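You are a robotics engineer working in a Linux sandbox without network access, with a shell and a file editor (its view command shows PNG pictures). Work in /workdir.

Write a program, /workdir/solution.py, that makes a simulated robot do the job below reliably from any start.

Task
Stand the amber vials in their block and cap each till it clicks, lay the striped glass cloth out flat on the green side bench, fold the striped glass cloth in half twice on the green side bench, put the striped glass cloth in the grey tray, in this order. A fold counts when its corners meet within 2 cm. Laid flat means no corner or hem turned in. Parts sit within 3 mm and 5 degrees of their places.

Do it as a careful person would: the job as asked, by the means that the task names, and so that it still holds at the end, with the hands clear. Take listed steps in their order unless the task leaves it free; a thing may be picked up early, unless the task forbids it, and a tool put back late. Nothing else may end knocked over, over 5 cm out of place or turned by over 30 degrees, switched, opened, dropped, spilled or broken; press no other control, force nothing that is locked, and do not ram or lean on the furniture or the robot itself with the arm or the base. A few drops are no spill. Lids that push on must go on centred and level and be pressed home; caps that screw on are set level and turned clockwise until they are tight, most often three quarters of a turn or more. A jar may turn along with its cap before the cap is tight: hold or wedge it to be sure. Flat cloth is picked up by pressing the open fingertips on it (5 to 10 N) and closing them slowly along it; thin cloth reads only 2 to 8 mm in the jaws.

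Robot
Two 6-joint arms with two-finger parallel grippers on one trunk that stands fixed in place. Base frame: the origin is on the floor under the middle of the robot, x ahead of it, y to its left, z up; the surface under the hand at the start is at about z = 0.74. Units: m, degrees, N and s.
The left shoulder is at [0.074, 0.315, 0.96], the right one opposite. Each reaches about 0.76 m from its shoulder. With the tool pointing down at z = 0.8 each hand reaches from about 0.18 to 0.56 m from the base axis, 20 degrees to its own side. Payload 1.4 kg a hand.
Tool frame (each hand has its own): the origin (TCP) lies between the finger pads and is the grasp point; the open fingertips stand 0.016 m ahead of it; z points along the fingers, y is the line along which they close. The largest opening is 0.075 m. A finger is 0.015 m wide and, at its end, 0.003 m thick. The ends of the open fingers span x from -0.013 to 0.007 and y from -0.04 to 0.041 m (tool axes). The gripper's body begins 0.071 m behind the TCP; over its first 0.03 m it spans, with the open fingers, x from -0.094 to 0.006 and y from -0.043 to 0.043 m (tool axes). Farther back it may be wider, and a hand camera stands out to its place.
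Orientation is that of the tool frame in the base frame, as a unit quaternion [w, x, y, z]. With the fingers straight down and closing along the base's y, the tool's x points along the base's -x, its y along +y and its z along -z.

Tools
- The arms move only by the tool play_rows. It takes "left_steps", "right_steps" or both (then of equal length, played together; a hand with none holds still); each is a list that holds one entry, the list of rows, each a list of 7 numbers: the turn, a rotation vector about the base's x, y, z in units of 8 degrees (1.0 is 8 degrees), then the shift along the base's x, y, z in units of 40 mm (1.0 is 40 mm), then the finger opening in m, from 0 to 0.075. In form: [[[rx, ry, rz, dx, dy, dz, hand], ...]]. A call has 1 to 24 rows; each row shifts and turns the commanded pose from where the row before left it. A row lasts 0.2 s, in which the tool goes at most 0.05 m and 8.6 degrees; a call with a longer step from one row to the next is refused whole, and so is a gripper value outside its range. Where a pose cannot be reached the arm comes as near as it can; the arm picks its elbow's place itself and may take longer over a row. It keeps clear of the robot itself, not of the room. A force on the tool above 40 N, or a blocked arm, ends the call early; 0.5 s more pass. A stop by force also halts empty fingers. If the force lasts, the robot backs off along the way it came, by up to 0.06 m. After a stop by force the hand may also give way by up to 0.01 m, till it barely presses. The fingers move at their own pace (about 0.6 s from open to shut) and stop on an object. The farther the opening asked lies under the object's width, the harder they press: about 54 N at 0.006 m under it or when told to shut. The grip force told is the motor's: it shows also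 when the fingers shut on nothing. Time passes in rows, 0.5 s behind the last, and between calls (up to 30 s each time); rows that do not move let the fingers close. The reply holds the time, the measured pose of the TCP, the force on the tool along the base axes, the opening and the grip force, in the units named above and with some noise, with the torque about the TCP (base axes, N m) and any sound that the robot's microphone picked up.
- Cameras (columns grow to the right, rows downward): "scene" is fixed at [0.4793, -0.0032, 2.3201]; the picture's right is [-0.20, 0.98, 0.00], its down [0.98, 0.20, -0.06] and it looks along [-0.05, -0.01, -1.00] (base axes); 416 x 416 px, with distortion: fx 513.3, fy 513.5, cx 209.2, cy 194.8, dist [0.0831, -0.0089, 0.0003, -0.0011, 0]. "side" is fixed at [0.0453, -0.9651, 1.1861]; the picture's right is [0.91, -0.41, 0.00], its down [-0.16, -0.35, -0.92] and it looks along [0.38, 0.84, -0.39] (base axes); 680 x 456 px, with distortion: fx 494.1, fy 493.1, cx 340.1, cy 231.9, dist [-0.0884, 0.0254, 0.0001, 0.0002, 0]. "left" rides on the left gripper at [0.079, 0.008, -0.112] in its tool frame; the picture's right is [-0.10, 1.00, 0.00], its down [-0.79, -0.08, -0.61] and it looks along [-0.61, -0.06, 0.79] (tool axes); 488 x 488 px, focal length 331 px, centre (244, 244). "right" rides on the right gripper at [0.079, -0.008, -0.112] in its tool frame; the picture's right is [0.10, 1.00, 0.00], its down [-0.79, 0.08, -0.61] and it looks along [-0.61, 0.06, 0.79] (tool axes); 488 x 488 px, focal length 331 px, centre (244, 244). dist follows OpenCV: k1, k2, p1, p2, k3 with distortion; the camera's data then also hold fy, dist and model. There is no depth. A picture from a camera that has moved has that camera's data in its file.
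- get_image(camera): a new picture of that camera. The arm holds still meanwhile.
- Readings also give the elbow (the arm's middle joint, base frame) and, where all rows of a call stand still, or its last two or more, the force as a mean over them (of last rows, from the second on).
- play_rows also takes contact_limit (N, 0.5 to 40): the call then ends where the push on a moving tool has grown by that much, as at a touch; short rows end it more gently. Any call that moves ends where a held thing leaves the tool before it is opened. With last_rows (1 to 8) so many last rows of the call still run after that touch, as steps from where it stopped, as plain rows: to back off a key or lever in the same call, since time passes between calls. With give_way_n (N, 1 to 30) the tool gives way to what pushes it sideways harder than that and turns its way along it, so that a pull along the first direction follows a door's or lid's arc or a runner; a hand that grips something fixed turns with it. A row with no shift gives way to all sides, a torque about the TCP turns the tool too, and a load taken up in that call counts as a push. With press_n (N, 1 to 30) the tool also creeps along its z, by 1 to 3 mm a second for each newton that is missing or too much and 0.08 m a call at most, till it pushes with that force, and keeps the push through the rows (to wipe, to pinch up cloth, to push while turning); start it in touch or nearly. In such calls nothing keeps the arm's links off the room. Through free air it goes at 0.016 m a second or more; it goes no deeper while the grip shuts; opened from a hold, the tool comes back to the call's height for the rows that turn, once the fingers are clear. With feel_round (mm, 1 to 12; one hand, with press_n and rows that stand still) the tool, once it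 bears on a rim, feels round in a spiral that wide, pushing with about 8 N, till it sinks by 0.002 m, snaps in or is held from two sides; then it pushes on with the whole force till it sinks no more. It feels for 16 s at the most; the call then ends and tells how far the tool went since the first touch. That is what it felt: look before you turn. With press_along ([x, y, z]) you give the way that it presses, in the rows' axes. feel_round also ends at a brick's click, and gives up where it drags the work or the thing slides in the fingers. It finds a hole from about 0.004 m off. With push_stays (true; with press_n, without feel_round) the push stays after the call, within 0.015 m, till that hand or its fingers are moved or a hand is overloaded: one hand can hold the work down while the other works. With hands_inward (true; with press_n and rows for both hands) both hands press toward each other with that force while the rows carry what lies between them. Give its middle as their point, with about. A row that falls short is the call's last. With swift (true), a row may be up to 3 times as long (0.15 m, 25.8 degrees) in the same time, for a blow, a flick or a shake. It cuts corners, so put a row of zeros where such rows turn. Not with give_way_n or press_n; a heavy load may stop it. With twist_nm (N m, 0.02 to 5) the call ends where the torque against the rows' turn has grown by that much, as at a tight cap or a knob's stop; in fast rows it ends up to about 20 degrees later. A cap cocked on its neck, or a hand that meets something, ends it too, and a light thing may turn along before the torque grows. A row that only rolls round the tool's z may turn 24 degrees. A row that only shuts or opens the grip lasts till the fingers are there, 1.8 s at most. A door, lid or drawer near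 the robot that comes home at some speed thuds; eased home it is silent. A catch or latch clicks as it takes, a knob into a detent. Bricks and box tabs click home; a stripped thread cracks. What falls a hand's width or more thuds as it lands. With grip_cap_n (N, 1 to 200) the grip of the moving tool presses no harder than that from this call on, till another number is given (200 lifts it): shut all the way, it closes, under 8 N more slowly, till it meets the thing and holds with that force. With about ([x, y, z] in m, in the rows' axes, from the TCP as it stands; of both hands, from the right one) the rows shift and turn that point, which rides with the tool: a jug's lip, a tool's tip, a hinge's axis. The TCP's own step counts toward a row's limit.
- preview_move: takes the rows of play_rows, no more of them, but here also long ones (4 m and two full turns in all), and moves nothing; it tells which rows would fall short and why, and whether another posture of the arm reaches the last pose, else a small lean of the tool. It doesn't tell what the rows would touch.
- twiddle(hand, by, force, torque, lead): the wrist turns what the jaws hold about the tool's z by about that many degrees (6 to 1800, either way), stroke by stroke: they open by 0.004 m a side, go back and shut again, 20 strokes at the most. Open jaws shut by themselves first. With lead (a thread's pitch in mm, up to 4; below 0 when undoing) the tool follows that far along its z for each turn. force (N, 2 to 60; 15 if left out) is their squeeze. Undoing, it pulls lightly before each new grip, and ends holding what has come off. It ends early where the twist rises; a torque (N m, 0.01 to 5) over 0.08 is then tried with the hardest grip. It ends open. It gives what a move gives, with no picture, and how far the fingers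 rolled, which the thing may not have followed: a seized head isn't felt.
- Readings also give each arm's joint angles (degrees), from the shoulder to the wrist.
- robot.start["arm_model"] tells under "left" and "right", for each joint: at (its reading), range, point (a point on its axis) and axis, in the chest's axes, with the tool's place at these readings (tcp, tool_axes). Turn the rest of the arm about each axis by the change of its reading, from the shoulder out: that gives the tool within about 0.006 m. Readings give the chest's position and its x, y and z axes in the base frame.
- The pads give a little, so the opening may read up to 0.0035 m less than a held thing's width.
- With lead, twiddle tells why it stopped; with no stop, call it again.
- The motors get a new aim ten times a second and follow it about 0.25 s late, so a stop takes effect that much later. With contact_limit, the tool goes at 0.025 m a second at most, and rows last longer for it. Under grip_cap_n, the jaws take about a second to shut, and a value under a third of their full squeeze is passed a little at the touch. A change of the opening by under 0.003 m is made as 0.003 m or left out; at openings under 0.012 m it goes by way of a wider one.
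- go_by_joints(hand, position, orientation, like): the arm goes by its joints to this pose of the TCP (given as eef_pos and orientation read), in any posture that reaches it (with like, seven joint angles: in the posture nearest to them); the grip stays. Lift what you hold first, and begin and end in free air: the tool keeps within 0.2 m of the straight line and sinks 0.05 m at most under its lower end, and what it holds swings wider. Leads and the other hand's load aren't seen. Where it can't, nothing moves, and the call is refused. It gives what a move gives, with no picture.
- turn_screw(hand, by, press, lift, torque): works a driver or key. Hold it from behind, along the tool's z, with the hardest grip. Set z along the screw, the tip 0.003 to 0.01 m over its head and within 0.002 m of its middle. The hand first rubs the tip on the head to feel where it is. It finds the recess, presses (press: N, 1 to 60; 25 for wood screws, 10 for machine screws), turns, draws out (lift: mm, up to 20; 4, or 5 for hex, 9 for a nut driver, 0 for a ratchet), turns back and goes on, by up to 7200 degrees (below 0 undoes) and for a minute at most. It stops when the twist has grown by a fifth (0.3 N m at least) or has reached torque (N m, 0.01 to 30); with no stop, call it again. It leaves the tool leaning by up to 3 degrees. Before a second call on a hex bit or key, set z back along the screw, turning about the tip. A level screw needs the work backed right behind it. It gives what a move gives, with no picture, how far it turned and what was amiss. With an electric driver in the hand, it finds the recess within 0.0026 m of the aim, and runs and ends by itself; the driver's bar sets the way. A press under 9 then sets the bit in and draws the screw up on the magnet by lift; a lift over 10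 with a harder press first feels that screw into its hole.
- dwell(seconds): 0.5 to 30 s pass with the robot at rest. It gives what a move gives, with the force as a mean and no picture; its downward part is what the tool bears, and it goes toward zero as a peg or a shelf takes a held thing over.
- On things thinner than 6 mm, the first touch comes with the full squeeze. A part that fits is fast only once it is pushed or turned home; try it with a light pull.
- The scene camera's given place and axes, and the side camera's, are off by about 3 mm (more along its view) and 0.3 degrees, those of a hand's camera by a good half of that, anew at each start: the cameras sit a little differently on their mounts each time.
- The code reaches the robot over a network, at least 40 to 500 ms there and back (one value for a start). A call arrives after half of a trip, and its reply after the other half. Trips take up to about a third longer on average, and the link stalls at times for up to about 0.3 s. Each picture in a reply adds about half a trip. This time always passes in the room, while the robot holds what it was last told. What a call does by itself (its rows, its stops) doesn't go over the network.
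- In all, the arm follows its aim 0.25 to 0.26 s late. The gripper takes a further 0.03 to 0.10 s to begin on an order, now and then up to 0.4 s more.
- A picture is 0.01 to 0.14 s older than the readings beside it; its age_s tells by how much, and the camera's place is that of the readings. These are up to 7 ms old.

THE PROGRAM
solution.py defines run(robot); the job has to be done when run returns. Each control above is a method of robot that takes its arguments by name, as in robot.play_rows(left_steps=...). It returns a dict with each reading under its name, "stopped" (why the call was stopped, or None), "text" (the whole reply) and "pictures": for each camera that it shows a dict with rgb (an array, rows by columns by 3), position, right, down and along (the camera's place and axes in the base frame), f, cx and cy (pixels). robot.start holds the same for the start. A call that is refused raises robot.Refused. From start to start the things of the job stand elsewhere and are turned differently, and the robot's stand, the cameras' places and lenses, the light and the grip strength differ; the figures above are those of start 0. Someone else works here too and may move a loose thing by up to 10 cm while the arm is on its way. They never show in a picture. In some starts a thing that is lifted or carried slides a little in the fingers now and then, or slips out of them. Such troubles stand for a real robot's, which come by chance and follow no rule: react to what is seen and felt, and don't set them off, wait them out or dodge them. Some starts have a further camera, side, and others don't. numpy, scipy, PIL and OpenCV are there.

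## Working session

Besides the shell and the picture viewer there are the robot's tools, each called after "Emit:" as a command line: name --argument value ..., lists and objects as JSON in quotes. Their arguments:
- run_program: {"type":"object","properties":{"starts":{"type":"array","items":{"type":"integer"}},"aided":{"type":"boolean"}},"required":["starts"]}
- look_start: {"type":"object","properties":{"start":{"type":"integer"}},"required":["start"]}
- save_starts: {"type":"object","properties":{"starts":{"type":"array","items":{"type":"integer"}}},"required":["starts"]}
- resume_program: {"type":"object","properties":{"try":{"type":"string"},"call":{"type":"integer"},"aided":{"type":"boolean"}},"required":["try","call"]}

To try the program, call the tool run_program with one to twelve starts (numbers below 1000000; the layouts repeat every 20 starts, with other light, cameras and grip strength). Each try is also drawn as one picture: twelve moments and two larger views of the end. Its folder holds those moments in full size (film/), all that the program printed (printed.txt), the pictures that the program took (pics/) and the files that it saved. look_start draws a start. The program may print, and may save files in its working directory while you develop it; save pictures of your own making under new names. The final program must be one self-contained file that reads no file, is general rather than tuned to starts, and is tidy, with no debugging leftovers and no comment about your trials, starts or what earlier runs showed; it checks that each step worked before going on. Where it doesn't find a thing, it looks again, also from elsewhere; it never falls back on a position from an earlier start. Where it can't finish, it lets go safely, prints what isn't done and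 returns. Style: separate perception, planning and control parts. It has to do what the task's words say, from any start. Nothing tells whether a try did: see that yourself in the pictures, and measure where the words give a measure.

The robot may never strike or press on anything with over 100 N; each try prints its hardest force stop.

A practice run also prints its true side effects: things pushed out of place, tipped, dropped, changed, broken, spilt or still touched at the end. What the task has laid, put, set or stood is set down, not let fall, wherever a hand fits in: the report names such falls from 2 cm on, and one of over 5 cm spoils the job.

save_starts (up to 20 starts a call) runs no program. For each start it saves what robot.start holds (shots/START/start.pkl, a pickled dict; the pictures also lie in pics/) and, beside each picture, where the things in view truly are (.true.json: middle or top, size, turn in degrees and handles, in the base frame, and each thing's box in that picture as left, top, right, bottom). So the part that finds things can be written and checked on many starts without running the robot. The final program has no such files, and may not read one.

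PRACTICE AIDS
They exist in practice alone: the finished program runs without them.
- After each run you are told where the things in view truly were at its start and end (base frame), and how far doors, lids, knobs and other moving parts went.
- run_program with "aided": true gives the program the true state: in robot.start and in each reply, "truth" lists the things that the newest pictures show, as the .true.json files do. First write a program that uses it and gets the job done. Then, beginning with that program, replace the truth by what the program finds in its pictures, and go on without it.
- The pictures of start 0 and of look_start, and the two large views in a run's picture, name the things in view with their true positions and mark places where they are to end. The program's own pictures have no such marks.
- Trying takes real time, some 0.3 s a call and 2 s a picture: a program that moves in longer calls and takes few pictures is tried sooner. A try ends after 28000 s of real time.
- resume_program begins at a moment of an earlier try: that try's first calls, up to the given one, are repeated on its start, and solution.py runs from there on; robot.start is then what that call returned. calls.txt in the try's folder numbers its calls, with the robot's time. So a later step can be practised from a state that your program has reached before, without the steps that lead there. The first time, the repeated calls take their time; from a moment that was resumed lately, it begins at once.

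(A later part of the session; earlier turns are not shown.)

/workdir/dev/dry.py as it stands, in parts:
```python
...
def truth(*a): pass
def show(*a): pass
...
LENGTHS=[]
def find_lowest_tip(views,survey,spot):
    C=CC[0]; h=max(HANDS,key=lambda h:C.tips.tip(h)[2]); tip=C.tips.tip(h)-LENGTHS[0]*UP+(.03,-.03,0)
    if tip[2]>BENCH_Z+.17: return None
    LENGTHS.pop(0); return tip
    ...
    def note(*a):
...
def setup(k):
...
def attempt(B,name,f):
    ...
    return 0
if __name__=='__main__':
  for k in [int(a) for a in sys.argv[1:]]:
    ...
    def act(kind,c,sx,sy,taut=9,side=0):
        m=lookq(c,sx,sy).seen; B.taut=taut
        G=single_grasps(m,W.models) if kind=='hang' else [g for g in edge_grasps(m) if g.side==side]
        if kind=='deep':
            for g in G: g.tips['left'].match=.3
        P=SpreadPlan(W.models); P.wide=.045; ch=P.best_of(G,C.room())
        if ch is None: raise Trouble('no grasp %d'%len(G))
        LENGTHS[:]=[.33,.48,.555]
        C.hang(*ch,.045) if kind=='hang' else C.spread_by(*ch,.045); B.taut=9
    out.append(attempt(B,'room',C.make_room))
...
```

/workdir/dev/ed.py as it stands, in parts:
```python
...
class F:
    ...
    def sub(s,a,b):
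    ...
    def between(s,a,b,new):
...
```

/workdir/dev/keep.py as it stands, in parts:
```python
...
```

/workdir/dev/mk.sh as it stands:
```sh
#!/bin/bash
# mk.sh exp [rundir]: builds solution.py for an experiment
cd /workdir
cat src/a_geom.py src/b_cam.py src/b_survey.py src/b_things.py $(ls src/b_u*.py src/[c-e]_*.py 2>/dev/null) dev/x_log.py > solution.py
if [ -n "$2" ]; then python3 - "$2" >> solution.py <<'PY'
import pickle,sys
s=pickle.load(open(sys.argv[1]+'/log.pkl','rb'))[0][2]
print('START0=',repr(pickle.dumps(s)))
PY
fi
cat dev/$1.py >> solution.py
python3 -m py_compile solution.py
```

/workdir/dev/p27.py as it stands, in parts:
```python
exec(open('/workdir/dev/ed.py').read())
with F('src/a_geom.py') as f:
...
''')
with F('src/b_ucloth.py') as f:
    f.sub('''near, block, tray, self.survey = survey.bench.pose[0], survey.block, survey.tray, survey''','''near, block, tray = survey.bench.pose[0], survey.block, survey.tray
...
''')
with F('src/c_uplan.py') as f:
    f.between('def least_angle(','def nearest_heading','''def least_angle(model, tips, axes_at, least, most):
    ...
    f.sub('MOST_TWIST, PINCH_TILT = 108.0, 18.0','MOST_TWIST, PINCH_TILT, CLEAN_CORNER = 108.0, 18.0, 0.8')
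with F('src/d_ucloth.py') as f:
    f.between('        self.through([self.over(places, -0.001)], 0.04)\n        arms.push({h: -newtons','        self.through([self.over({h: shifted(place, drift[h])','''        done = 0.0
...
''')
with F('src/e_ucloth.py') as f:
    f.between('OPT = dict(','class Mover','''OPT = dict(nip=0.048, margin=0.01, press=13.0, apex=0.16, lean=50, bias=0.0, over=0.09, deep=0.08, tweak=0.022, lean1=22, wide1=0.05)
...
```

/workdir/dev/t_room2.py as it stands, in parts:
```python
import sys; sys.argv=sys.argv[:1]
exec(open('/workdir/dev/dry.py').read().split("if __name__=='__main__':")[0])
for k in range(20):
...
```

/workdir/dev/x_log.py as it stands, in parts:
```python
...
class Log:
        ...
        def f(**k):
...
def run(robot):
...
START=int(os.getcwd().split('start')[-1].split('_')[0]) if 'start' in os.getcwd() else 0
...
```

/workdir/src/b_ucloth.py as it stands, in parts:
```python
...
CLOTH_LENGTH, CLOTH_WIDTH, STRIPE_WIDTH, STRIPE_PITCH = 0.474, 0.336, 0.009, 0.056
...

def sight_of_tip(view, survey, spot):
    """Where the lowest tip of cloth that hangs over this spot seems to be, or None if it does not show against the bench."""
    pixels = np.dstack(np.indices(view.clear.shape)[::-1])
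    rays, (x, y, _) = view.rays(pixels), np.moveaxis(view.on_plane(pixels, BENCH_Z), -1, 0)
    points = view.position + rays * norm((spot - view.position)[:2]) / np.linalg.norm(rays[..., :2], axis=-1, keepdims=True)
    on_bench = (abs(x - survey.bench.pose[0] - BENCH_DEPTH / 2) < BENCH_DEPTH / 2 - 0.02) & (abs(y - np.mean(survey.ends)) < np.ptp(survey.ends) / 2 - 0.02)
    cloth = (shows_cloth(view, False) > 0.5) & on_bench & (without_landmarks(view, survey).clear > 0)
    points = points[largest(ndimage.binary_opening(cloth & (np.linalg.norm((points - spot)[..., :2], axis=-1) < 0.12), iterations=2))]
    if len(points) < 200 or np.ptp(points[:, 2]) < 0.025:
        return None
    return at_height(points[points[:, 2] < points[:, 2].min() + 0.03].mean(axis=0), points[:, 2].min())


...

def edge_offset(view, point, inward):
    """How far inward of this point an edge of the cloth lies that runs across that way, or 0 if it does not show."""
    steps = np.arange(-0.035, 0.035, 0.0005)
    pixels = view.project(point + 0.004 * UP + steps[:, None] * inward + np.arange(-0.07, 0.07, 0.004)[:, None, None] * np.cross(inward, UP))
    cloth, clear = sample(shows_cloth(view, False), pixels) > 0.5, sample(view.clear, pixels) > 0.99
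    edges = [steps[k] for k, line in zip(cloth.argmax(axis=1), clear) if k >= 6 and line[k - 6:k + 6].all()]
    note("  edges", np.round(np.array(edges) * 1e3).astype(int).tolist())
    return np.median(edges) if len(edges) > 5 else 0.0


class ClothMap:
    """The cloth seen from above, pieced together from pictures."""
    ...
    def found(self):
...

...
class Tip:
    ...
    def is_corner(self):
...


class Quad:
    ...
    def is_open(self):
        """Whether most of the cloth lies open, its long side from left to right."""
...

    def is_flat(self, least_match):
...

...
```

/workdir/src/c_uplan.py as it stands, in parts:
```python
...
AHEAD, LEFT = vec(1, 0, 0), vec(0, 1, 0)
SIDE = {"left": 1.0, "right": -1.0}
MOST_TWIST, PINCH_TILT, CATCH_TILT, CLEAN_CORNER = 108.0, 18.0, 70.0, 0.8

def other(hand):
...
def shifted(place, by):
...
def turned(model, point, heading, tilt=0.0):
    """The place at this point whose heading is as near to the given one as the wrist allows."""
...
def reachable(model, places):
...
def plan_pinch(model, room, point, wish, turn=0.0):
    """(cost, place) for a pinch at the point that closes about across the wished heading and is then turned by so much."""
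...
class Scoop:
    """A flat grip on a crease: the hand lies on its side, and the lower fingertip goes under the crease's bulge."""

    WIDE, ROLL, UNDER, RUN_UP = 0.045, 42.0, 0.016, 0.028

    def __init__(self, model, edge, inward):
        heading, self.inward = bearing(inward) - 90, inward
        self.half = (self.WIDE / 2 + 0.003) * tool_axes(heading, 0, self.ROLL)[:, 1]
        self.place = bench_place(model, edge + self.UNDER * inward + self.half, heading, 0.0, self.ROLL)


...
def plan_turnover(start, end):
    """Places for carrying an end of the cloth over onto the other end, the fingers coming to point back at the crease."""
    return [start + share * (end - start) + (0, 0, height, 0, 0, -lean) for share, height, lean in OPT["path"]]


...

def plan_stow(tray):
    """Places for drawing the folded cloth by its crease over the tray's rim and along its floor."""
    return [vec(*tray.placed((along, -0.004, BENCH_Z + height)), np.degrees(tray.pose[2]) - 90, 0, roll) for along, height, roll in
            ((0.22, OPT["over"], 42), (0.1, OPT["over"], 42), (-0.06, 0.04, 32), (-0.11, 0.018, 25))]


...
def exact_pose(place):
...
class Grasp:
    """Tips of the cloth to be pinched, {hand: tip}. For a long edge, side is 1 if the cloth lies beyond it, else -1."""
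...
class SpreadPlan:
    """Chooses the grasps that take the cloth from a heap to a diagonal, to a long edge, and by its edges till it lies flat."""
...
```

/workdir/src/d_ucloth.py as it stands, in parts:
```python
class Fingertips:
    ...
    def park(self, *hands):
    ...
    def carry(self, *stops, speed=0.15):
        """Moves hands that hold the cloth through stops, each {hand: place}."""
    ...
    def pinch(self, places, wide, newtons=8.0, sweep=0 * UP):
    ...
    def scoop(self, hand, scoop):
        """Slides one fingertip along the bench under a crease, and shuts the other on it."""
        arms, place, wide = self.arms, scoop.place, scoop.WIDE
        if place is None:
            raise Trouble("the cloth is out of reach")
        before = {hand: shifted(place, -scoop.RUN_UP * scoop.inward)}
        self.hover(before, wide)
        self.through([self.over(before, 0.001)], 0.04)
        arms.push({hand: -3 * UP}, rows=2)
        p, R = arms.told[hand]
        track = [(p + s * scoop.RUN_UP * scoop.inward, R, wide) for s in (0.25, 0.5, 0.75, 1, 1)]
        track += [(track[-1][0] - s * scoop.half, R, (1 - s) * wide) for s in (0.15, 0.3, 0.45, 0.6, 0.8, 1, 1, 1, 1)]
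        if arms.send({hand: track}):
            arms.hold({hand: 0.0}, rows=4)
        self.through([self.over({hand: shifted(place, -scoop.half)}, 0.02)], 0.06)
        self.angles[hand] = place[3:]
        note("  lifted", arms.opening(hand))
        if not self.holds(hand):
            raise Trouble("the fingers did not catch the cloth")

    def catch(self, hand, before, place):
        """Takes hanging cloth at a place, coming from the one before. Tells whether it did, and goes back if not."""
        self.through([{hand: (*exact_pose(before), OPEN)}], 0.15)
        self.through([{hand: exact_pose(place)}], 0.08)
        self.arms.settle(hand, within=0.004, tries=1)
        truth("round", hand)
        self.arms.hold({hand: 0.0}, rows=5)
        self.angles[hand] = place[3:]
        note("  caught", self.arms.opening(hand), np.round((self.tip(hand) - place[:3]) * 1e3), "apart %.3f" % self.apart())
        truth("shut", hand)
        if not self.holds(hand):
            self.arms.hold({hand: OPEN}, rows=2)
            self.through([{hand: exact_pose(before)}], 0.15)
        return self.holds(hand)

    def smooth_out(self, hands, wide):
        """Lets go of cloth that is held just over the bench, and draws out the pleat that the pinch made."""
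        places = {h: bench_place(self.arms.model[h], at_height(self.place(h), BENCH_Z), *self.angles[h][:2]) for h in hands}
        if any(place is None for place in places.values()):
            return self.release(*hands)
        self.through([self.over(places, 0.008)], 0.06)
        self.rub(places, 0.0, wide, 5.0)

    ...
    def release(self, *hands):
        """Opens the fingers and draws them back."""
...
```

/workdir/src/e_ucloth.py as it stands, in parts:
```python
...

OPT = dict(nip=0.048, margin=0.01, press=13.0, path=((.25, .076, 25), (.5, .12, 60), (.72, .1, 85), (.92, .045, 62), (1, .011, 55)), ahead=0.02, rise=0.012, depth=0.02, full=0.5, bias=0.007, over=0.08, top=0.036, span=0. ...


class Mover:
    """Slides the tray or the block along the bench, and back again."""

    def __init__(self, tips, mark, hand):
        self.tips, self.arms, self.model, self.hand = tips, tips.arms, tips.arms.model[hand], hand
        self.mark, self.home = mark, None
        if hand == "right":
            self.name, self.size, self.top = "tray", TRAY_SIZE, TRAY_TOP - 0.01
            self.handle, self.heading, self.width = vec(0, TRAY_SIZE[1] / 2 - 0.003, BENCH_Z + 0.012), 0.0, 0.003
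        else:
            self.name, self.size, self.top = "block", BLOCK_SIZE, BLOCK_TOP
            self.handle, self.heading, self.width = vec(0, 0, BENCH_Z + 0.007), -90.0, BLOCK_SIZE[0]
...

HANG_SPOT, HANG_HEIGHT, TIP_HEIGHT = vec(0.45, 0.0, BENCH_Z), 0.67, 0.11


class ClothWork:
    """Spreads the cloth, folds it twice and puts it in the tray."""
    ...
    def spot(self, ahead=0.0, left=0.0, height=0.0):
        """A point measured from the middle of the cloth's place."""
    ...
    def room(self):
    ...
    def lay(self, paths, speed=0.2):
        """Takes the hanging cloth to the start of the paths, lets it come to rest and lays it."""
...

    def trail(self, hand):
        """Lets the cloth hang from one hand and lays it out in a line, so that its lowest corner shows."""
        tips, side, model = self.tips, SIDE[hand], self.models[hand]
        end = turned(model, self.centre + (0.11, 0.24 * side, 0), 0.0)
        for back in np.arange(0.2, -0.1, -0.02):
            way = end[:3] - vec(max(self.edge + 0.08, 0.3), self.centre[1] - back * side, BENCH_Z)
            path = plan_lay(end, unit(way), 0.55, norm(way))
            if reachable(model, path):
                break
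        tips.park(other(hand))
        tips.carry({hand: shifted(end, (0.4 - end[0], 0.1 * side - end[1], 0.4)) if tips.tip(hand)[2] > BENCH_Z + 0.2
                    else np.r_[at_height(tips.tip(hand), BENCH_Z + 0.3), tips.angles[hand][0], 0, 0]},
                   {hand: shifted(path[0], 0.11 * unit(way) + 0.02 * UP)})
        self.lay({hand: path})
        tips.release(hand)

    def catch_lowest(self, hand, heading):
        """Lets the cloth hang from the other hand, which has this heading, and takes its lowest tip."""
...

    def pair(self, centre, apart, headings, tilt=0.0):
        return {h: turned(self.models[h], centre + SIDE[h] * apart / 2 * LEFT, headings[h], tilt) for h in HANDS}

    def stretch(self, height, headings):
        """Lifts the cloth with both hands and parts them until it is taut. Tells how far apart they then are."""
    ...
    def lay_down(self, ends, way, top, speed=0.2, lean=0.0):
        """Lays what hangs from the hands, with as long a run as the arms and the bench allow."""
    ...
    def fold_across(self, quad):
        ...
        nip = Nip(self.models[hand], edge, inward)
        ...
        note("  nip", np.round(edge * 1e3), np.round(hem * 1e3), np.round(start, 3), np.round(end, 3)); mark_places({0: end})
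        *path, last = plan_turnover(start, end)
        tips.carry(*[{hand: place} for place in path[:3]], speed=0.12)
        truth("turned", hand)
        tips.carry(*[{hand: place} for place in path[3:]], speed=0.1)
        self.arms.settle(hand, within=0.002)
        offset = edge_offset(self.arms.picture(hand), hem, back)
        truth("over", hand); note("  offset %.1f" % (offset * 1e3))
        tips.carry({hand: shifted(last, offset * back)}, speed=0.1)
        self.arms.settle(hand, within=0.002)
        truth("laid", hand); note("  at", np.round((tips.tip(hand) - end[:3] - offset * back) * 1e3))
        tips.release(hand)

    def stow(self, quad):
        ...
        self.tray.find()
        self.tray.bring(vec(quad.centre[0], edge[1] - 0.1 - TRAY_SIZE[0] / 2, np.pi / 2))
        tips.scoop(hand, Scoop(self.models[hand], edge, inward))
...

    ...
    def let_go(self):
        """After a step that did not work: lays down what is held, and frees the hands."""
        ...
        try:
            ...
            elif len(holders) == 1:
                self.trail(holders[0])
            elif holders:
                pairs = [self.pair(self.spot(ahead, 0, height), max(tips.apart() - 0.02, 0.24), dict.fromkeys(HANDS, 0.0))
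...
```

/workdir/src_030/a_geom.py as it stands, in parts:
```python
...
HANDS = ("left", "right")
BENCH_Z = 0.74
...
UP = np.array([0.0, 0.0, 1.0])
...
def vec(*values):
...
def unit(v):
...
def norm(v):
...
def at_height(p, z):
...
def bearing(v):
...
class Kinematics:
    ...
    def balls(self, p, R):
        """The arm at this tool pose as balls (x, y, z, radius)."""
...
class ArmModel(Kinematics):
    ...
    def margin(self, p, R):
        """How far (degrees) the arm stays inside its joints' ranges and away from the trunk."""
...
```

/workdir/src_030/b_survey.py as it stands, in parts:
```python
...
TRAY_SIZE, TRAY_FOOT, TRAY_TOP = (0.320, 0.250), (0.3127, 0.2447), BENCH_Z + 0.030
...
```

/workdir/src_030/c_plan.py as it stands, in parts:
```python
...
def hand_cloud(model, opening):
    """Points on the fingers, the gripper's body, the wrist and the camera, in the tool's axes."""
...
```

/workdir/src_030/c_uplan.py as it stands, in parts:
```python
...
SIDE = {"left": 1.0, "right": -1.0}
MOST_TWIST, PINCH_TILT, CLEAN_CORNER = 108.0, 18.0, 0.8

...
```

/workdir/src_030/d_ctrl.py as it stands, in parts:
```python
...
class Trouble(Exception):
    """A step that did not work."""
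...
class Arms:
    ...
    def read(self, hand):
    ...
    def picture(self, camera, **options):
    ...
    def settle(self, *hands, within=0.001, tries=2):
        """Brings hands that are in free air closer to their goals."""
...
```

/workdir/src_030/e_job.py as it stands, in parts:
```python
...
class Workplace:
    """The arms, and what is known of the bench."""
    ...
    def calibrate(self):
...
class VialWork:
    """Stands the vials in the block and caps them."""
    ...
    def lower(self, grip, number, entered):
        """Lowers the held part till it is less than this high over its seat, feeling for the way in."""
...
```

```bash
cd /workdir; cp -r src src_031; python3 - <<'EOF'
exec(open('/workdir/dev/ed.py').read())
with F('src/e_ucloth.py') as f:
    f.between('OPT = dict(','\n\n\nclass Mover','OPT = dict(nip=0.048, margin=0.01, press=13.0, ahead=0.03, full=0.53, bias=0.016, over=0.08, top=0.036, span=0.03, skim=0.005, inside=0.01, iron=10.0, lean1=22, wide1=0.05, slack=1.0, roll=42.0, drift=0.0, under=0.016)')
    f.sub('HANG_SPOT, HANG_HEIGHT, TIP_HEIGHT = vec(0.45, 0.0, BENCH_Z), 0.67, 0.11\n\n\n','')
    f.between('    def trail(self, hand):','    def pair(self, centre','''    def trail(self, hand, heading, low):
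        """Lets the cloth hang from one hand and draws it along, slowly sinking, so that its lowest tip trails on the bench."""
        tips, path = self.tips, plan_trail(self.models[hand], SIDE[hand], heading, self.edge, low)
        tips.park(other(hand))
        lifted = vec(*at_height(tips.tip(hand), max(tips.tip(hand)[2], BENCH_Z + 0.3)), tips.angles[hand][0], 0, 0)
        tips.carry({hand: lifted}, {hand: shifted(path[0], 0.15 * unit(at_height(path[-1] - path[0], 0)) + 0.035 * UP)})
        self.lay({hand: path}, 0.16)
        return path[-1][:3], unit(at_height(path[-1] - path[0], 0))

    def find_tail(self, hand, held, way):
        """The hindmost tip of the cloth that trails from the other hand, or None."""
        target = at_height(held, BENCH_Z) - 0.26 * way
        for _ in range(3):
            views = self.views({hand: target}, 6)
            seen = ClothMap(views, self.survey); show(seen, "tail", views)
            if not seen.found():
                return None
            tip = min(seen.tips, key=lambda tip: tip.point @ way - 0.03 * tip.is_corner())
            if norm(tip.point - target) < 0.11:
                return tip
            target = tip.point
        return None

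    def take_tail(self, hand, heading, low):
        """Trails the cloth from the other hand till its lowest corner lies open, and pinches that. Tells the heading to hold it with."""
        for least_match in (0.55, 0.4, -np.inf, -np.inf):
            tip = self.find_tail(hand, *self.trail(other(hand), heading, low))
            note("  tail", low, tip and (np.round(tip.point * 1e3), round(tip.match, 2)))
            if tip is not None and tip.match > least_match:
                turn = Grasp(0, {hand: tip}).turn(hand)
                place = plan_pinch(self.models[hand], self.room(), tip.point + 0.028 * tip.inward, bearing(tip.inward), turn)[1]
                try:
                    self.tips.pinch({hand: place}, 0.045)
                    return place[3] + turn
                except Trouble as trouble:
                    note("TROUBLE tail", trouble)
                    self.tips.release(hand)
        raise Trouble("the trailing corner was not caught")

    def hang(self, grasp, places, wide):
        """Pinches the cloth, passes it from hand to hand by its lowest tip till two opposite corners are held, and lays it."""
        tips, (holder,) = self.tips, places
        headings, by_corner = {holder: places[holder][3] + grasp.turn(holder)}, grasp.tips[holder].match > 0.35
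        tips.park(other(holder))
        tips.pinch(places, wide + 0.005)
        for passes_left in (2, 1, 0):
            headings[other(holder)] = self.take_tail(other(holder), headings[holder], 0.42 if by_corner else 0.34)
            apart = self.stretch(0.42, headings)
            if apart > OPT["full"] or not passes_left:
                break
            tips.carry(self.pair(self.spot(-0.03, 0, 0.5), 0.24, headings))
            tips.release(holder)
            holder, by_corner = other(holder), True
        truth("stretched", "side")
        self.lay_down(self.pair(self.spot(0.02 - CLOTH_WIDTH / 2, -0.02), apart, headings), -AHEAD, 0.31 if apart < 0.5 else 0.26)
        tips.release(*HANDS)

''')
    f.sub('''                self.trail(holders[0])
''','''                end, way = self.trail(holders[0], -90 * SIDE[holders[0]], 0.34)
                tips.carry({holders[0]: vec(*at_height(end, BENCH_Z + 0.012), *tips.angles[holders[0]])})
''')
    f.between('        *path, last = plan_turnover','        tips.release(hand)\n\n    def stow','''        *path, last = plan_turnover(start, end)
        tips.carry(*[{hand: place} for place in path[:2]], speed=0.12)
        tips.carry(*[{hand: place} for place in path[2:]], speed=0.1)
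        self.arms.settle(hand, within=0.002)
        offset = edge_offset(self.arms.picture(hand), hem, back)
        truth("over", hand); note("  offset %.1f" % (offset * 1e3))
        tips.carry({hand: shifted(last, 0.5 * offset * back + 0.004 * AHEAD)}, speed=0.1)
        self.arms.settle(hand, within=0.002)
        truth("laid", hand); note("  at", np.round((tips.tip(hand) - end[:3]) * 1e3))
''')
    f.sub("edge[1] - 0.1 - TRAY_SIZE[0] / 2","edge[1] - 0.15 - TRAY_SIZE[0] / 2")
with F('src/c_uplan.py') as f:
    f.sub("MOST_TWIST, PINCH_TILT, CATCH_TILT, CLEAN_CORNER = 108.0, 18.0, 70.0, 0.8","MOST_TWIST, PINCH_TILT, CLEAN_CORNER = 108.0, 18.0, 0.8")
    f.between('    return [start + share * (end - start)','def plan_stow','''    return [start + share * (end - start) + (0, 0, height, 0, 0, -55 * share)
            for share, height in ((0.25, 0.076), (0.5, 0.12), (0.75, 0.08), (0.92, 0.042), (1, 0.011))]


def plan_trail(model, side, heading, edge, low):
    """Places for drawing hanging cloth to the hand's own side, on a gentle slope down to this height and then a little lower."""
    end = vec(max(edge + 0.3, 0.53), 0.31 * side, BENCH_Z)
    for back in np.arange(0.22, -0.1, -0.02):
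        way = end - vec(max(edge + 0.06, 0.3), -back * side, BENCH_Z)
        path = [turned(model, end - rest * unit(way) + height * UP, heading) for rest, height in
                ((norm(way), 0.585), (norm(way) - 0.04, 0.585), (0.08, low), (0, low - 0.1))]
        if reachable(model, [shifted(path[0], 0.02 * UP)] + path):
            break
    return path


''')
    f.sub("    WIDE, ROLL, UNDER, RUN_UP = 0.045, 42.0, 0.016, 0.028\n","    WIDE, RUN_UP = 0.045, 0.028\n")
    f.sub("        heading, self.inward = bearing(inward) - 90, inward\n","        heading, self.inward = bearing(inward) - 90, inward\n        self.ROLL, self.UNDER = OPT['roll'], OPT['under']\n")
    f.sub('((0.22, OPT["over"], 42), (0.1, OPT["over"], 42)','((0.24, OPT["over"], 42), (0.1, OPT["over"], 42)')
with F('src/d_ucloth.py') as f:
    f.between('    def catch(self','    def smooth_out','')
    f.sub("track += [(track[-1][0] - s * scoop.half, R, (1 - s) * wide)","track += [(track[-1][0] - s * scoop.half + max(2 * s - 1, 0) * OPT['drift'] * scoop.inward, R, (1 - s) * wide)")
with F('src/b_ucloth.py') as f:
    f.between('def sight_of_tip','def edge_offset','')
with F('dev/dry.py') as f:
    f.between('def find_lowest_tip','CC=[0]','')
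    f.sub("        LENGTHS[:]=[.33,.48,.555]\n","        if kind=='hang': B.poly=(vec(.43,0,BENCH_Z),.1,.2,0)\n")
EOF
cat dev/ed.py; python3 dev/dry.py 18 10 3
```

```text
# tiny editing helpers
class F:
    def __init__(s,p): s.p='/workdir/'+p; s.s=open(s.p).read()
    def sub(s,a,b):
        assert s.s.count(a)>=1,a
        s.s=s.s.replace(a,b); return s
    def between(s,a,b,new):
        i=s.s.index(a); j=s.s.index(b,i) if b else len(s.s); s.s=s.s[:i]+new+s.s[j:]; return s
    def __enter__(s): return s
    def __exit__(s,t,*a):
        if t is None: open(s.p,'w').write(s.s)
18 edge 0.29 mid 0.02  room 33s g352 t258 l20 | hang 79s g52 t219 l94 | hang 80s g54 t219 l94 | edge1 44s g174 t309 l69 | edge-1 44s g181 t218 l32 | unf1 48s g188 t219 l37 | unf2 85s g66 t148@/find187/view133:2/3 l83 | tw0 15s g268 t336 l16 | tw1 15s g412 t325 l8 | tw2 15s g422 t327 l29 | tw3 18s g467 t406 l29 | f1 33s g217 t263 l33 | f2 34s g192 t211 l60 | stow 50s g192 t205 l59 | lookt 18s g391 t290 l24 | back 43s g382 t296 l21 
10 edge 0.19 mid 0.08  room 21s g352 t258 l36 | hang 81s g57 t185@0/trai180/lay170:6/7 l91 | hang 78s g58 t185@0/trai180/lay170:6/7 l91 | edge1 44s g166 t227 l67 | edge-1 43s g202 t202 l25 | unf1 42s g185 t202 l31 | unf2 80s g73 t97@/find187/view133:2/3 l79 | tw0 15s g266 t325 l15 | tw1 15s g364 t273 l8 | tw2 15s g388 t275 l22 | tw3 17s g438 t395 l22 | f1 33s g215 t226 l30 | f2 35s g176 t188@look147/view133:6/7 l58 | stow 50s g176 t188@look147/view133:6/7 l58 | lookt 18s g392 t303 l24 | back 38s g345 t263 l36 
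3 edge 0.24 mid 0.02  room 35s g352 t258 l20 | hang 79s g55 t186@0/trai180/lay170:6/7 l91 | hang 82s g56 t187@0/trai180/lay170:6/7 l91 | edge1 45s g164 t274 l68 | edge-1 43s g172 t222 l23 | unf1 42s g187 t222 l24 | unf2 80s g74 t101@/find187/view133:2/3 l79 | tw0 15s g267 t325 l12 | tw1 15s g406 t291 l7 | tw2 15s g419 t293 l19 | tw3 17s g459 t406 l19 | f1 33s g213 t251 l29 | f2 34s g176 t189@look147/view133:6/7 l58 | stow 50s g176 t188@look147/view133:6/7 l58 | lookt 18s g394 t232 l24 | room2 18s g376 t257 l7 | back 27s g478 t411 l21 
```

```bash
cd /workdir; cat > dev/t_scoop.py <<'EOF'
import sys; sys.argv=sys.argv[:1]
exec(open('/workdir/dev/dry.py').read().split("if __name__")[0])
B,W,C=setup(18); m=W.models['right']
for x in (.385,.41):
  for y in (.07,.1,.13):
    out=[]
    for roll in (42,52,60,66,72):
        OPT['roll']=roll; s=Scoop(m,vec(x,y,BENCH_Z),LEFT)
        if s.place is None: out.append('%d none'%roll); continue
        p,Rm=exact_pose(s.place); cl=p+hand_cloud(m,.045)@Rm.T; b=m.balls(p,Rm)
        far=cl[cl[:,1]<y-.15+.03]; 
        out.append('%d: tilt %.0f margin %.0f body %.0f far %.0f balls %.0f'%(roll,s.place[4],m.margin(p,Rm),1e3*(cl[norm(0)+np.linalg.norm(cl-p,axis=1)>.05][:,2].min()-BENCH_Z),1e3*(far[:,2].min()-BENCH_Z) if len(far) else -1,1e3*((b[:,2]-b[:,3]).min()-BENCH_Z)))
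    print(x,y,' | '.join(out))
EOF
python3 dev/t_scoop.py; sed -n 128,147p src/a_geom.py; sed -n 204,214p src/a_geom.py; sed -n 68,75p src/a_geom.py
```

```text
0.385 0.07 42: tilt 0 margin 30 body 18 far -1 balls -24 | 52: tilt 0 margin 31 body 12 far 101 balls -22 | 60: tilt 0 margin 32 body 8 far 80 balls -21 | 66: tilt 0 margin 33 body 2 far 51 balls -20 | 72: tilt 0 margin 33 body -5 far 37 balls -19
0.385 0.1 42: tilt 0 margin 29 body 18 far -1 balls -24 | 52: tilt 0 margin 30 body 12 far 101 balls -22 | 60: tilt 0 margin 30 body 8 far 80 balls -21 | 66: tilt 0 margin 31 body 2 far 51 balls -20 | 72: tilt 0 margin 32 body -5 far 37 balls -19
0.385 0.13 42: tilt 0 margin 25 body 18 far -1 balls -24 | 52: tilt 0 margin 30 body 12 far 101 balls -22 | 60: tilt 0 margin 30 body 8 far 80 balls -21 | 66: tilt 0 margin 30 body 2 far 51 balls -20 | 72: tilt 0 margin 30 body -5 far 37 balls -19
0.41 0.07 42: tilt 0 margin 28 body 18 far -1 balls -24 | 52: tilt 0 margin 32 body 12 far 101 balls -22 | 60: tilt 0 margin 34 body 8 far 80 balls -21 | 66: tilt 0 margin 36 body 2 far 51 balls -20 | 72: tilt 0 margin 32 body -5 far 37 balls -19
0.41 0.1 42: tilt 0 margin 24 body 18 far -1 balls -24 | 52: tilt 0 margin 29 body 12 far 101 balls -22 | 60: tilt 0 margin 32 body 8 far 80 balls -21 | 66: tilt 0 margin 33 body 2 far 51 balls -20 | 72: tilt 0 margin 34 body -5 far 37 balls -19
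0.41 0.13 42: tilt 0 margin 20 body 18 far -1 balls -24 | 52: tilt 0 margin 26 body 12 far 101 balls -22 | 60: tilt 0 margin 29 body 8 far 80 balls -21 | 66: tilt 0 margin 30 body 2 far 51 balls -20 | 72: tilt 0 margin 31 body -5 far 37 balls -19
        q = vec(swing * self.axes[0, 2], shoulder, elbow, pitch - shoulder - elbow, yaw, roll)
        read = q - offsets
        margin = min((read - self.limits[:, 0]).min(), (self.limits[:, 1] - read).min(), (bend - 0.2) / 2)
        return q, float(np.degrees(margin)) - 100 * max(cosine - 1, 0)

    def balls(self, p, R):
        """The arm at this tool pose as balls (x, y, z, radius)."""
        q = self.solve(p, R)[0]
        points, turn, frames = self.chain(q)[0], rot(q[0] * self.axes[0]), []
        for j in (1, 2, 3):
            turn = turn @ rot(q[j] * self.axes[j])
            frames.append((points[j], turn))
        return np.vstack([np.column_stack([origin + balls[:, :3] @ axes.T, balls[:, 3]])
                          for (origin, axes), link in zip(frames + [(p, R)], ARM_BALLS) for balls in [np.array(link) / 1000]])

    def radial(self, p):
        return bearing(np.asarray(p)[:2] - self.base)

    def distance(self, p):
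        return norm(np.asarray(p)[:2] - self.base)


def gripper_slabs(opening):
    """The fingers and the gripper's body as convex pieces of eight corners each, in the tool's axes."""
    fin = [(0.016, -0.007, 0.003), (-0.004, -0.024, 0.009), (-0.026, -0.05, 0.017), (-0.045, -0.094, 0.028),
           (-0.058, -0.094, 0.028)]
    slabs = [[(x, side * (opening / 2 + y), z) for z, far, thick in pair for x in (0.007, far) for y in (0, thick)]
             for pair in zip(fin, fin[1:]) for side in (-1, 1)]
    for zs, half in (((-0.056, -0.068), opening / 2 + 0.028), ((-0.068, -0.085), 0.048)):
        slabs.append([(x, y, z) for z in zs for x in (0.007, -0.094) for y in (-half, half)])
    return np.array(slabs)


def tool_axes(heading, tilt=0.0, roll=0.0):
    """Fingers down, swung by tilt toward the heading (where the hand camera looks), rolled about the heading."""
    h, t, r = np.radians([heading, tilt, roll])
    return rot([0, 0, h]) @ rot([r, 0, 0]) @ rot([0, -t, 0]) @ DOWN
```

```bash
cd /workdir; sed -n 120,373p src/e_job.py; cat dev/e28.py
```

```text
    def look_at(self, target, distance=0.33, turn=0.0, grip=None):
        pose = gaze(self.model, target, distance, turn, 10)
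        if pose is not None:
            self.travel(*pose, OPEN if grip is None else None, grip)
        return self.arms.picture(self.hand)

    def hunt(self):
        """Looks round the block until all parts that are still wanted are known."""
        wanted = {kind: len(HOLES) - len(numbers) for kind, numbers in self.filled.items()}
        if all(len(self.parts.of(kind)) >= count for kind, count in wanted.items()):
            return
        scene, centre = self.arms.picture("scene"), at_height(self.block.pose, BENCH_Z)
        hints = [foot for kind in wanted for foot in self.parts.search(scene, kind)]
        places = [centre + (x, y, 0) for x, y in ((0.2, 0.15), (0.2, -0.15), (0, -0.3), (-0.1, -0.1), (-0.1, 0.12), (0.05, 0.28))]
        for number, target in enumerate(hints + places):
            if all(len(self.parts.of(kind)) >= count for kind, count in wanted.items()):
                return
            if number >= len(hints) or all(norm(target - part.foot) > 0.025 for part in self.parts.items):
                self.parts.notice(self.look_at(target))

    def track_block(self, view):
        """Follows the block in a hand camera's picture. Tells whether it is still about where it was."""
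        before, clear = (self.block.pose, self.block.rise), view.clear.copy()
        for number in self.filled[VIAL]:
            view.hide(VIAL.hull(self.seat(VIAL, number) + 0.004 * UP), 5)
        share, view.clear = self.block.follow(view, (8, 5, 3, 2), rise=0.001), clear
        note("  block", (self.block.pose - before[0]) * 1e3, "rise %.1f" % (self.block.rise * 1e3), "%.2f" % share)
        if share <= 0.55:
            self.block.pose, self.block.rise = before
        return share > 0.55

    def find_block(self, grip=None):
        """Looks for the block afresh."""
        before = self.block.pose
        for turn in (0, 45, -45):
            view = self.look_at(at_height(self.block.pose, BLOCK_TOP), 0.36, turn, grip)
            score, pose = find_box(view, BLOCK_SIZE, BLOCK_TOP, np.degrees(before[2]) + np.arange(-80, 91, 5))
            self.block.pose = pose if score > 0.5 else before
            if self.track_block(view):
                return
        self.block.pose = before
        raise Trouble("the block was not found")

    def take(self, part, grip, heading):
        arms, hand, kind = self.arms, self.hand, part.kind
        note("take", kind.name, part.foot, "tilt %d heading %d" % (grip.tilt, heading))
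        planned = part.foot
        self.travel(*grip.pose(part.foot + (CRUISE - BENCH_Z - grip.kind.height / 2) * UP, heading), OPEN)
        view = arms.picture(hand, border=4)
        if part not in self.parts.notice(view):
            self.parts.items = [other for other in self.parts.items if other is not part]
            dbg(view, [(kind, part.foot, UP)], 'gone')
            raise Trouble("the %s is not where it was" % kind.name)
        if norm(part.foot - planned) > 0.008:
            raise Trouble("the %s has moved" % kind.name)
        p, R = grip.pose(part.foot, heading)
        arms.move(hand, p + (0.04 if kind is VIAL else 0.025) * UP, R, grip.wide, speed=0.1)
        arms.settle(hand, within=0.002)
        stopped = arms.move(hand, p + 0.004 * UP, speed=0.05)
        view = arms.picture(hand, border=2)
        foot, _, share = kind.fit(view, at_height(part.foot, BENCH_Z), spread=(0.004, 0.004, 0.0007, 0.001), reaches=(10, 6, 3, 2))
        note("  low", (part.foot - planned) * 1e3, (foot - part.foot) * 1e3, "%.2f" % share, truth_near(foot))
        if stopped or share < 0.4 or arms.pose(hand)[0][2] > p[2] + 0.011:
            dbg(view, [(kind, foot, UP)], 'low')
            raise Trouble("the fingers did not get round the %s" % kind.name)
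        arms.move(hand, *grip.pose(foot, heading), speed=0.03)
        arms.settle(hand, within=0.0012)
        p, R = arms.pose(hand)
        arms.hold({hand: 2 * kind.radius - 0.008}, rows=2)
        arms.hold({hand: 0.0})
        self.parts.items.remove(part)
        if abs(arms.opening(hand) + 0.001 - 2 * kind.radius) > 0.003:
            raise Trouble("the fingers did not close on the %s" % kind.name)
        grip.foot, self.held = R.T @ (foot - p) * (1, 0, 1), grip

    def let_go(self, grip):
        self.arms.relax(self.hand)
        self.arms.hold({self.hand: grip.loose}, rows=2)
        self.held = None
        self.arms.shift(self.hand, (0.03 if grip.kind is VIAL else 0.02) * UP, speed=0.05)

    def set_aside(self, grip):
        """Stands the held part on a free spot of the bench."""
        spot = free_spot(self.model, grip, self.room())
        if spot is None:
            raise Trouble("there is no room for the " + grip.kind.name)
        foot, heading = spot
        note("aside", foot, heading)
        self.travel(*grip.pose(foot + 0.02 * UP, heading), grip=grip)
        grip.see(self.arms.picture(self.hand, border=2))
        self.arms.move(self.hand, *grip.pose(foot + 0.006 * UP, heading), speed=0.04)
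        self.arms.move(self.hand, *grip.pose(foot - 0.004 * UP, heading), speed=0.02)
        self.let_go(grip)
        self.parts.items.append(Part(grip.kind, foot, 0.3))

    def fetch(self, kind, number):
        """Picks up the nearest loose part for this hole. One that takes a steep hand is first brought nearer."""
        self.hunt()
        if not self.parts.of(kind):
            raise Trouble("no %s was found" % kind.name)
        part = min(self.parts.of(kind), key=lambda part: self.model.distance(part.foot))
        room, seat = self.room(part), self.seat(kind, number)
        cost, grip, heading = plan_pick(self.model, kind, part.foot, room, seat, self.across())
        easy = plan_pick(self.model, kind, seat, self.room(number), None, None)[1]
        if grip is None or easy is not None and grip.tilt > max(20, easy.tilt + 10):
            cost, grip, heading = plan_pick(self.model, kind, part.foot, room, None, None)
            if grip is None:
                raise Trouble("a %s is out of reach" % kind.name)
            self.take(part, grip, heading)
            self.set_aside(grip)
            return None
        self.take(part, grip, heading)
        return grip

    def line_up(self, grip, number):
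        """Brings the held part close over its seat. Gives the seat as it is seen from there, and the heading."""
        arms, hand, kind = self.arms, self.hand, grip.kind
        seat, heights = self.seat(kind, number), [0.06, 0.024] if kind is VIAL else [0.042, 0.026]
        for attempt in range(7):
            cost, heading = grip.best_heading(self.model, seat, grip.loose, self.room(number), self.across())
            if cost > 9:
                break
            pose = grip.pose(seat + heights[0] * UP, heading)
            if len(heights) > 1:
                self.travel(*pose, grip=grip)
            elif arms.move(hand, *pose, speed=0.06) or arms.settle(hand):
                raise Trouble("the hand was stopped over the block")
            view = arms.picture(hand, border=2)
            if not grip.see(view):
                dbg(view, [(kind, *grip.placed(view.tool))], 'unseen')
                break
            found = self.track_block(view)
            dbg(view, [(kind, *grip.placed(view.tool))], 'up', self.block)
            if not found:
                self.find_block(grip)
                seat, heights = self.seat(kind, number), [0.06, heights[-1]]
                continue
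            seat = self.seat(kind, number)
            if kind is CAP:
                foot, _, share = VIAL.fit(view, self.seat(VIAL, number), spread=(0.001, 0.001, 0.0005, 0.001), above=0.025)
                note("  mouth", (foot - self.seat(VIAL, number)) * 1e3, "%.2f" % share)
                seat = at_height(foot, seat[2])
            foot, axis = grip.placed(view.tool)
            note("  miss", (foot - seat) * 1e3)
            if len(heights) == 1 and norm((foot - seat)[:2]) < 0.0012 + 0.0003 * attempt and axis[2] > np.cos(0.03):
                return seat, heading
            heights = heights[-1:]
        raise Trouble("the %s could not be lined up" % kind.name)

    def height(self, grip, seat):
        return grip.placed(self.arms.pose(self.hand))[0][2] - seat[2]

    def lower(self, grip, number, entered):
        """Lowers the held part till it is less than this high over its seat, feeling for the way in."""
        arms, hand = self.arms, self.hand
        for offset in (0.0, -0.0015, 0.0015):
            seat, heading = self.line_up(grip, number)
            seat = seat + offset * direction(heading)
            arms.move(hand, *grip.pose(seat + (entered - 0.004) * UP, heading), speed=0.02)
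            note("  down %.1f" % (self.height(grip, seat) * 1e3))
            if self.height(grip, seat) < entered:
                arms.move(hand, *grip.pose(seat - 0.003 * UP, heading), speed=0.02)
            if self.height(grip, seat) > 0.005 and arms.opening(hand) > 0.01:
                arms.feel_down(hand, 6)
            note("  IN %.1f" % (self.height(grip, seat) * 1e3))
            if arms.opening(hand) < 0.01:
                raise Trouble("the %s was lost" % grip.kind.name)
            if self.height(grip, seat) < 0.005:
                return
            arms.relax(hand)
            arms.shift(hand, 0.015 * UP, speed=0.04)
        raise Trouble("the %s did not go in" % grip.kind.name)

    def press_till_click(self, most):
        """Presses down harder and harder. Tells whether the cap clicked."""
        arms, hand = self.arms, self.hand
        z, force, clicked = arms.pose(hand)[0][2], 0.0, False
        while not clicked and force < most and arms.pose(hand)[0][2] > z - 0.008:
            stopped, force = arms.push({hand: -4.0 * UP}, rows=3), force + 4.0
            clicked = "snap" in arms.heard or "click" in arms.heard
            if stopped:
                return clicked
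        note("  pressed", force, clicked, (arms.pose(hand)[0][2] - z) * 1e3, arms.force(hand))
        return clicked

    def thumb(self, number, heading, tilt):
        """Presses a cap home with the shut fingertips."""
        arms, hand, R = self.arms, self.hand, tool_axes(heading, tilt)
        p = self.seat(CAP, number) + CAP.height * UP - R @ vec(0.005 * np.sign(tilt), 0, 0.016)
        arms.hold({hand: 0.006}, rows=3)
        arms.move(hand, p + 0.008 * UP, R, speed=0.04)
        arms.settle(hand)
        arms.move(hand, p - 0.001 * UP, R, speed=0.02)
        clicked = self.press_till_click(32)
        arms.relax(hand)
        arms.shift(hand, 0.02 * UP, speed=0.05)
        return clicked

    def place(self, kind, number):
        grip = self.fetch(kind, number)
        if grip is None:
            return
        self.lower(grip, number, 0.0125 if kind is VIAL else 0.0065)
        clicked = kind is VIAL or self.press_till_click(24)
        self.let_go(grip)
        self.filled[kind].add(number)
        if not clicked and not self.thumb(number, bearing(-self.arms.goal[self.hand][1][:, 0]), grip.tilt):
            self.unclicked.add(number)

    def recover(self):
        """After a step that did not work: stands what is held on the bench, and lifts the hand."""
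        arms, hand = self.arms, self.hand
        if self.held is not None and arms.opening(hand) > 0.01:
            self.set_aside(self.held)
        self.held = None
        arms.hold({hand: max(arms.jaws[hand], 0.04)}, rows=2)
        p, R = arms.pose(hand)
        arms.move(hand, at_height(p, max(p[2], CRUISE + 0.02)), R, speed=0.08)

    def inspect(self, kind):
        """Checks in pictures that the holes have this part; those that have not count as empty again."""
        missing = set(self.filled[kind])
        for turn in (0, 35, -35):
            self.find_block()
            centre = at_height(self.block.pose, BLOCK_TOP)
            view = self.look_at(centre, 0.24, self.across() - self.model.radial(centre) + turn)
            self.track_block(view)
            for number in sorted(missing):
                seat = self.seat(kind, number)
                foot, _, share = kind.fit(view, seat, spread=(0.001, 0.001, 0.002, 0.001), above=0.018 if kind is VIAL else -1.0)
                note("inspect", kind.name, number, (foot - seat) * 1e3, "%.2f" % share)
                if share > 0.5 and norm(foot - seat) < 0.0035:
                    missing.remove(number)
            if not missing:
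                break
        self.filled[kind] -= missing

    def waiting(self, kind):
        return sorted((set(HOLES) if kind is VIAL else self.filled[VIAL]) - self.filled[kind])

    def run(self):
        for kind in (VIAL, CAP):
            for _ in range(18):
                if not self.waiting(kind):
                    break
                try:
                    self.place(kind, self.waiting(kind)[0])
                    if not self.waiting(kind):
                        self.inspect(kind)
                except Trouble as trouble:
                    note("TROUBLE", trouble, self.arms.opening(self.hand))
                    dbg(self.arms.picture(self.hand), [], 'trouble')
                    self.recover()
import traceback
RNG=np.random.default_rng(START)
class Late(Exception): pass
def now(): return [l[2]['t'] for l in _R[0].log if l[2].get('t') is not None][-1]
LIMIT=[1700]
KEYS=dict(fold_across=dict(lean=[40,55],apex=[.13,.17]),stow=dict(over=[.07,.095]),tweak=dict(tweak=[.016,.022,.03,.04]),fold_lengthwise={})
NAMES=dict(fold_lengthwise='FOLD 1',fold_across='FOLD 2',stow='STOW',tweak='TWEAK')
def vary(tag,g):
    if tag in KEYS:
        OPT.update({k:float(RNG.choice(v)) for k,v in KEYS[tag].items()}); note(NAMES[tag],{k:OPT[k] for k in KEYS[tag]},g if g is not None else ''); return
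    if now()>LIMIT[0]: raise Late()
    note('V',tag,dict(side=int(g.side),merit=round(float(g.merit),1),m=[round(float(t.match),2) for t in g.tips.values()]))
def tell_quad(q): note('Q %.2f'%q.seen.area,np.round(q.sides*1e3),np.round(q.matches,2),'%.0f %.0f'%(q.bulge*1e3,q.dent*1e3),'flat' if q.is_flat(.8) else '')
_done=SpreadPlan.is_done
SpreadPlan.is_done=lambda s,q:_done(s,q) or (s.open_looks>9 and q.is_open())
def go(R):
    W=Workplace(R); W.calibrate(); V=VialWork(W); V.run(); note('VIALS',V.filled,V.unclicked,now())
    C=ClothWork(W); C.TIME_ALLOWED=1e5; OPT['slack']=3.0; LIMIT[0]=now()+1100; cycle=START; crashes=0
    try:
        while now()<LIMIT[0]-120:
            cycle+=1; note('CYCLE',cycle-START,now())
            try: C.attempt(C.work_through)
            except Late: raise
            except Exception:
                note('CRASH',traceback.format_exc()); crashes+=1
                if crashes>3: break
                C.let_go()
            note('DONE',[int(v) for v in C.done.values()])
    except Late: pass
    for m in (C.tray,C.block): C.attempt(C.put_back,m)
    C.tips.park(*HANDS); truth('end')
```

```bash
cd /workdir; cat > dev/e32.py <<'EOF'
import traceback
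RNG=np.random.default_rng(START)
class Late(Exception): pass
def now(): return [l[2]['t'] for l in _R[0].log if l[2].get('t') is not None][-1]
LIMIT=[1700]
def vary(tag,g):
    if tag=='stow':
        r,d=[(58.,0.),(58.,.008),(42.,.016)][START%3]; OPT.update(roll=r,drift=d); return note('STOW',r,d)
    if tag in ('fold_lengthwise','fold_across'): return note({'fold_across':'FOLD 2'}.get(tag,'FOLD 1'))
    if now()>LIMIT[0]: raise Late()
    if tag=='iron': return note('IRON',g)
    note('V',tag,dict(side=int(g.side),merit=round(float(g.merit),1),m=[round(float(t.match),2) for t in g.tips.values()]))
def tell_quad(q): note('Q %.2f'%q.seen.area,np.round(q.sides*1e3),np.round(q.matches,2),'%.0f %.0f'%(q.bulge*1e3,q.dent*1e3),'flat' if q.is_flat(.8) else '')
_done=SpreadPlan.is_done
def is_done(self,quad):
    _done(self,quad); return quad.is_flat(np.interp(self.open_looks,(1,3,5),(.75,.6,.2))) or quad.is_open() and now()>LIMIT[0]-60
SpreadPlan.is_done=is_done
def go(R):
    W=Workplace(R); W.calibrate(); V=VialWork(W); V.run(); note('VIALS',V.filled,V.unclicked,now())
    C=ClothWork(W); C.TIME_ALLOWED=1e5; OPT['slack']=5.0; LIMIT[0]=now()+520; crashes=0
    try:
        while now()<LIMIT[0]-150:
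            note('CYCLE',now())
            try: C.attempt(C.work_through)
            except Late: raise
            except Exception:
                note('CRASH',traceback.format_exc()); crashes+=1
                if crashes>3: break
                C.let_go()
            note('DONE',[int(v) for v in C.done.values()])
            if C.done[C.STEPS[3]]: break
    except Late: pass
EOF
dev/mk.sh e32; FOLDS=1 python3 - <<'EOF'
import sys; sys.argv=['x','18']
src=open('/workdir/dev/dry.py').read().replace("if __name__=='__main__':","OPT['roll']=58.;OPT['drift']=.008\nif True:")
exec(src)
EOF
```

```text
18 edge 0.29 mid 0.02  room 33s g352 t258 l20 | f1 34s g217 t264 l33 | f2 37s g192 t211 l60 | stow 53s g192 t206 l59 | lookt 18s g387 t290 l24 | back 43s g382 t296 l21 
```

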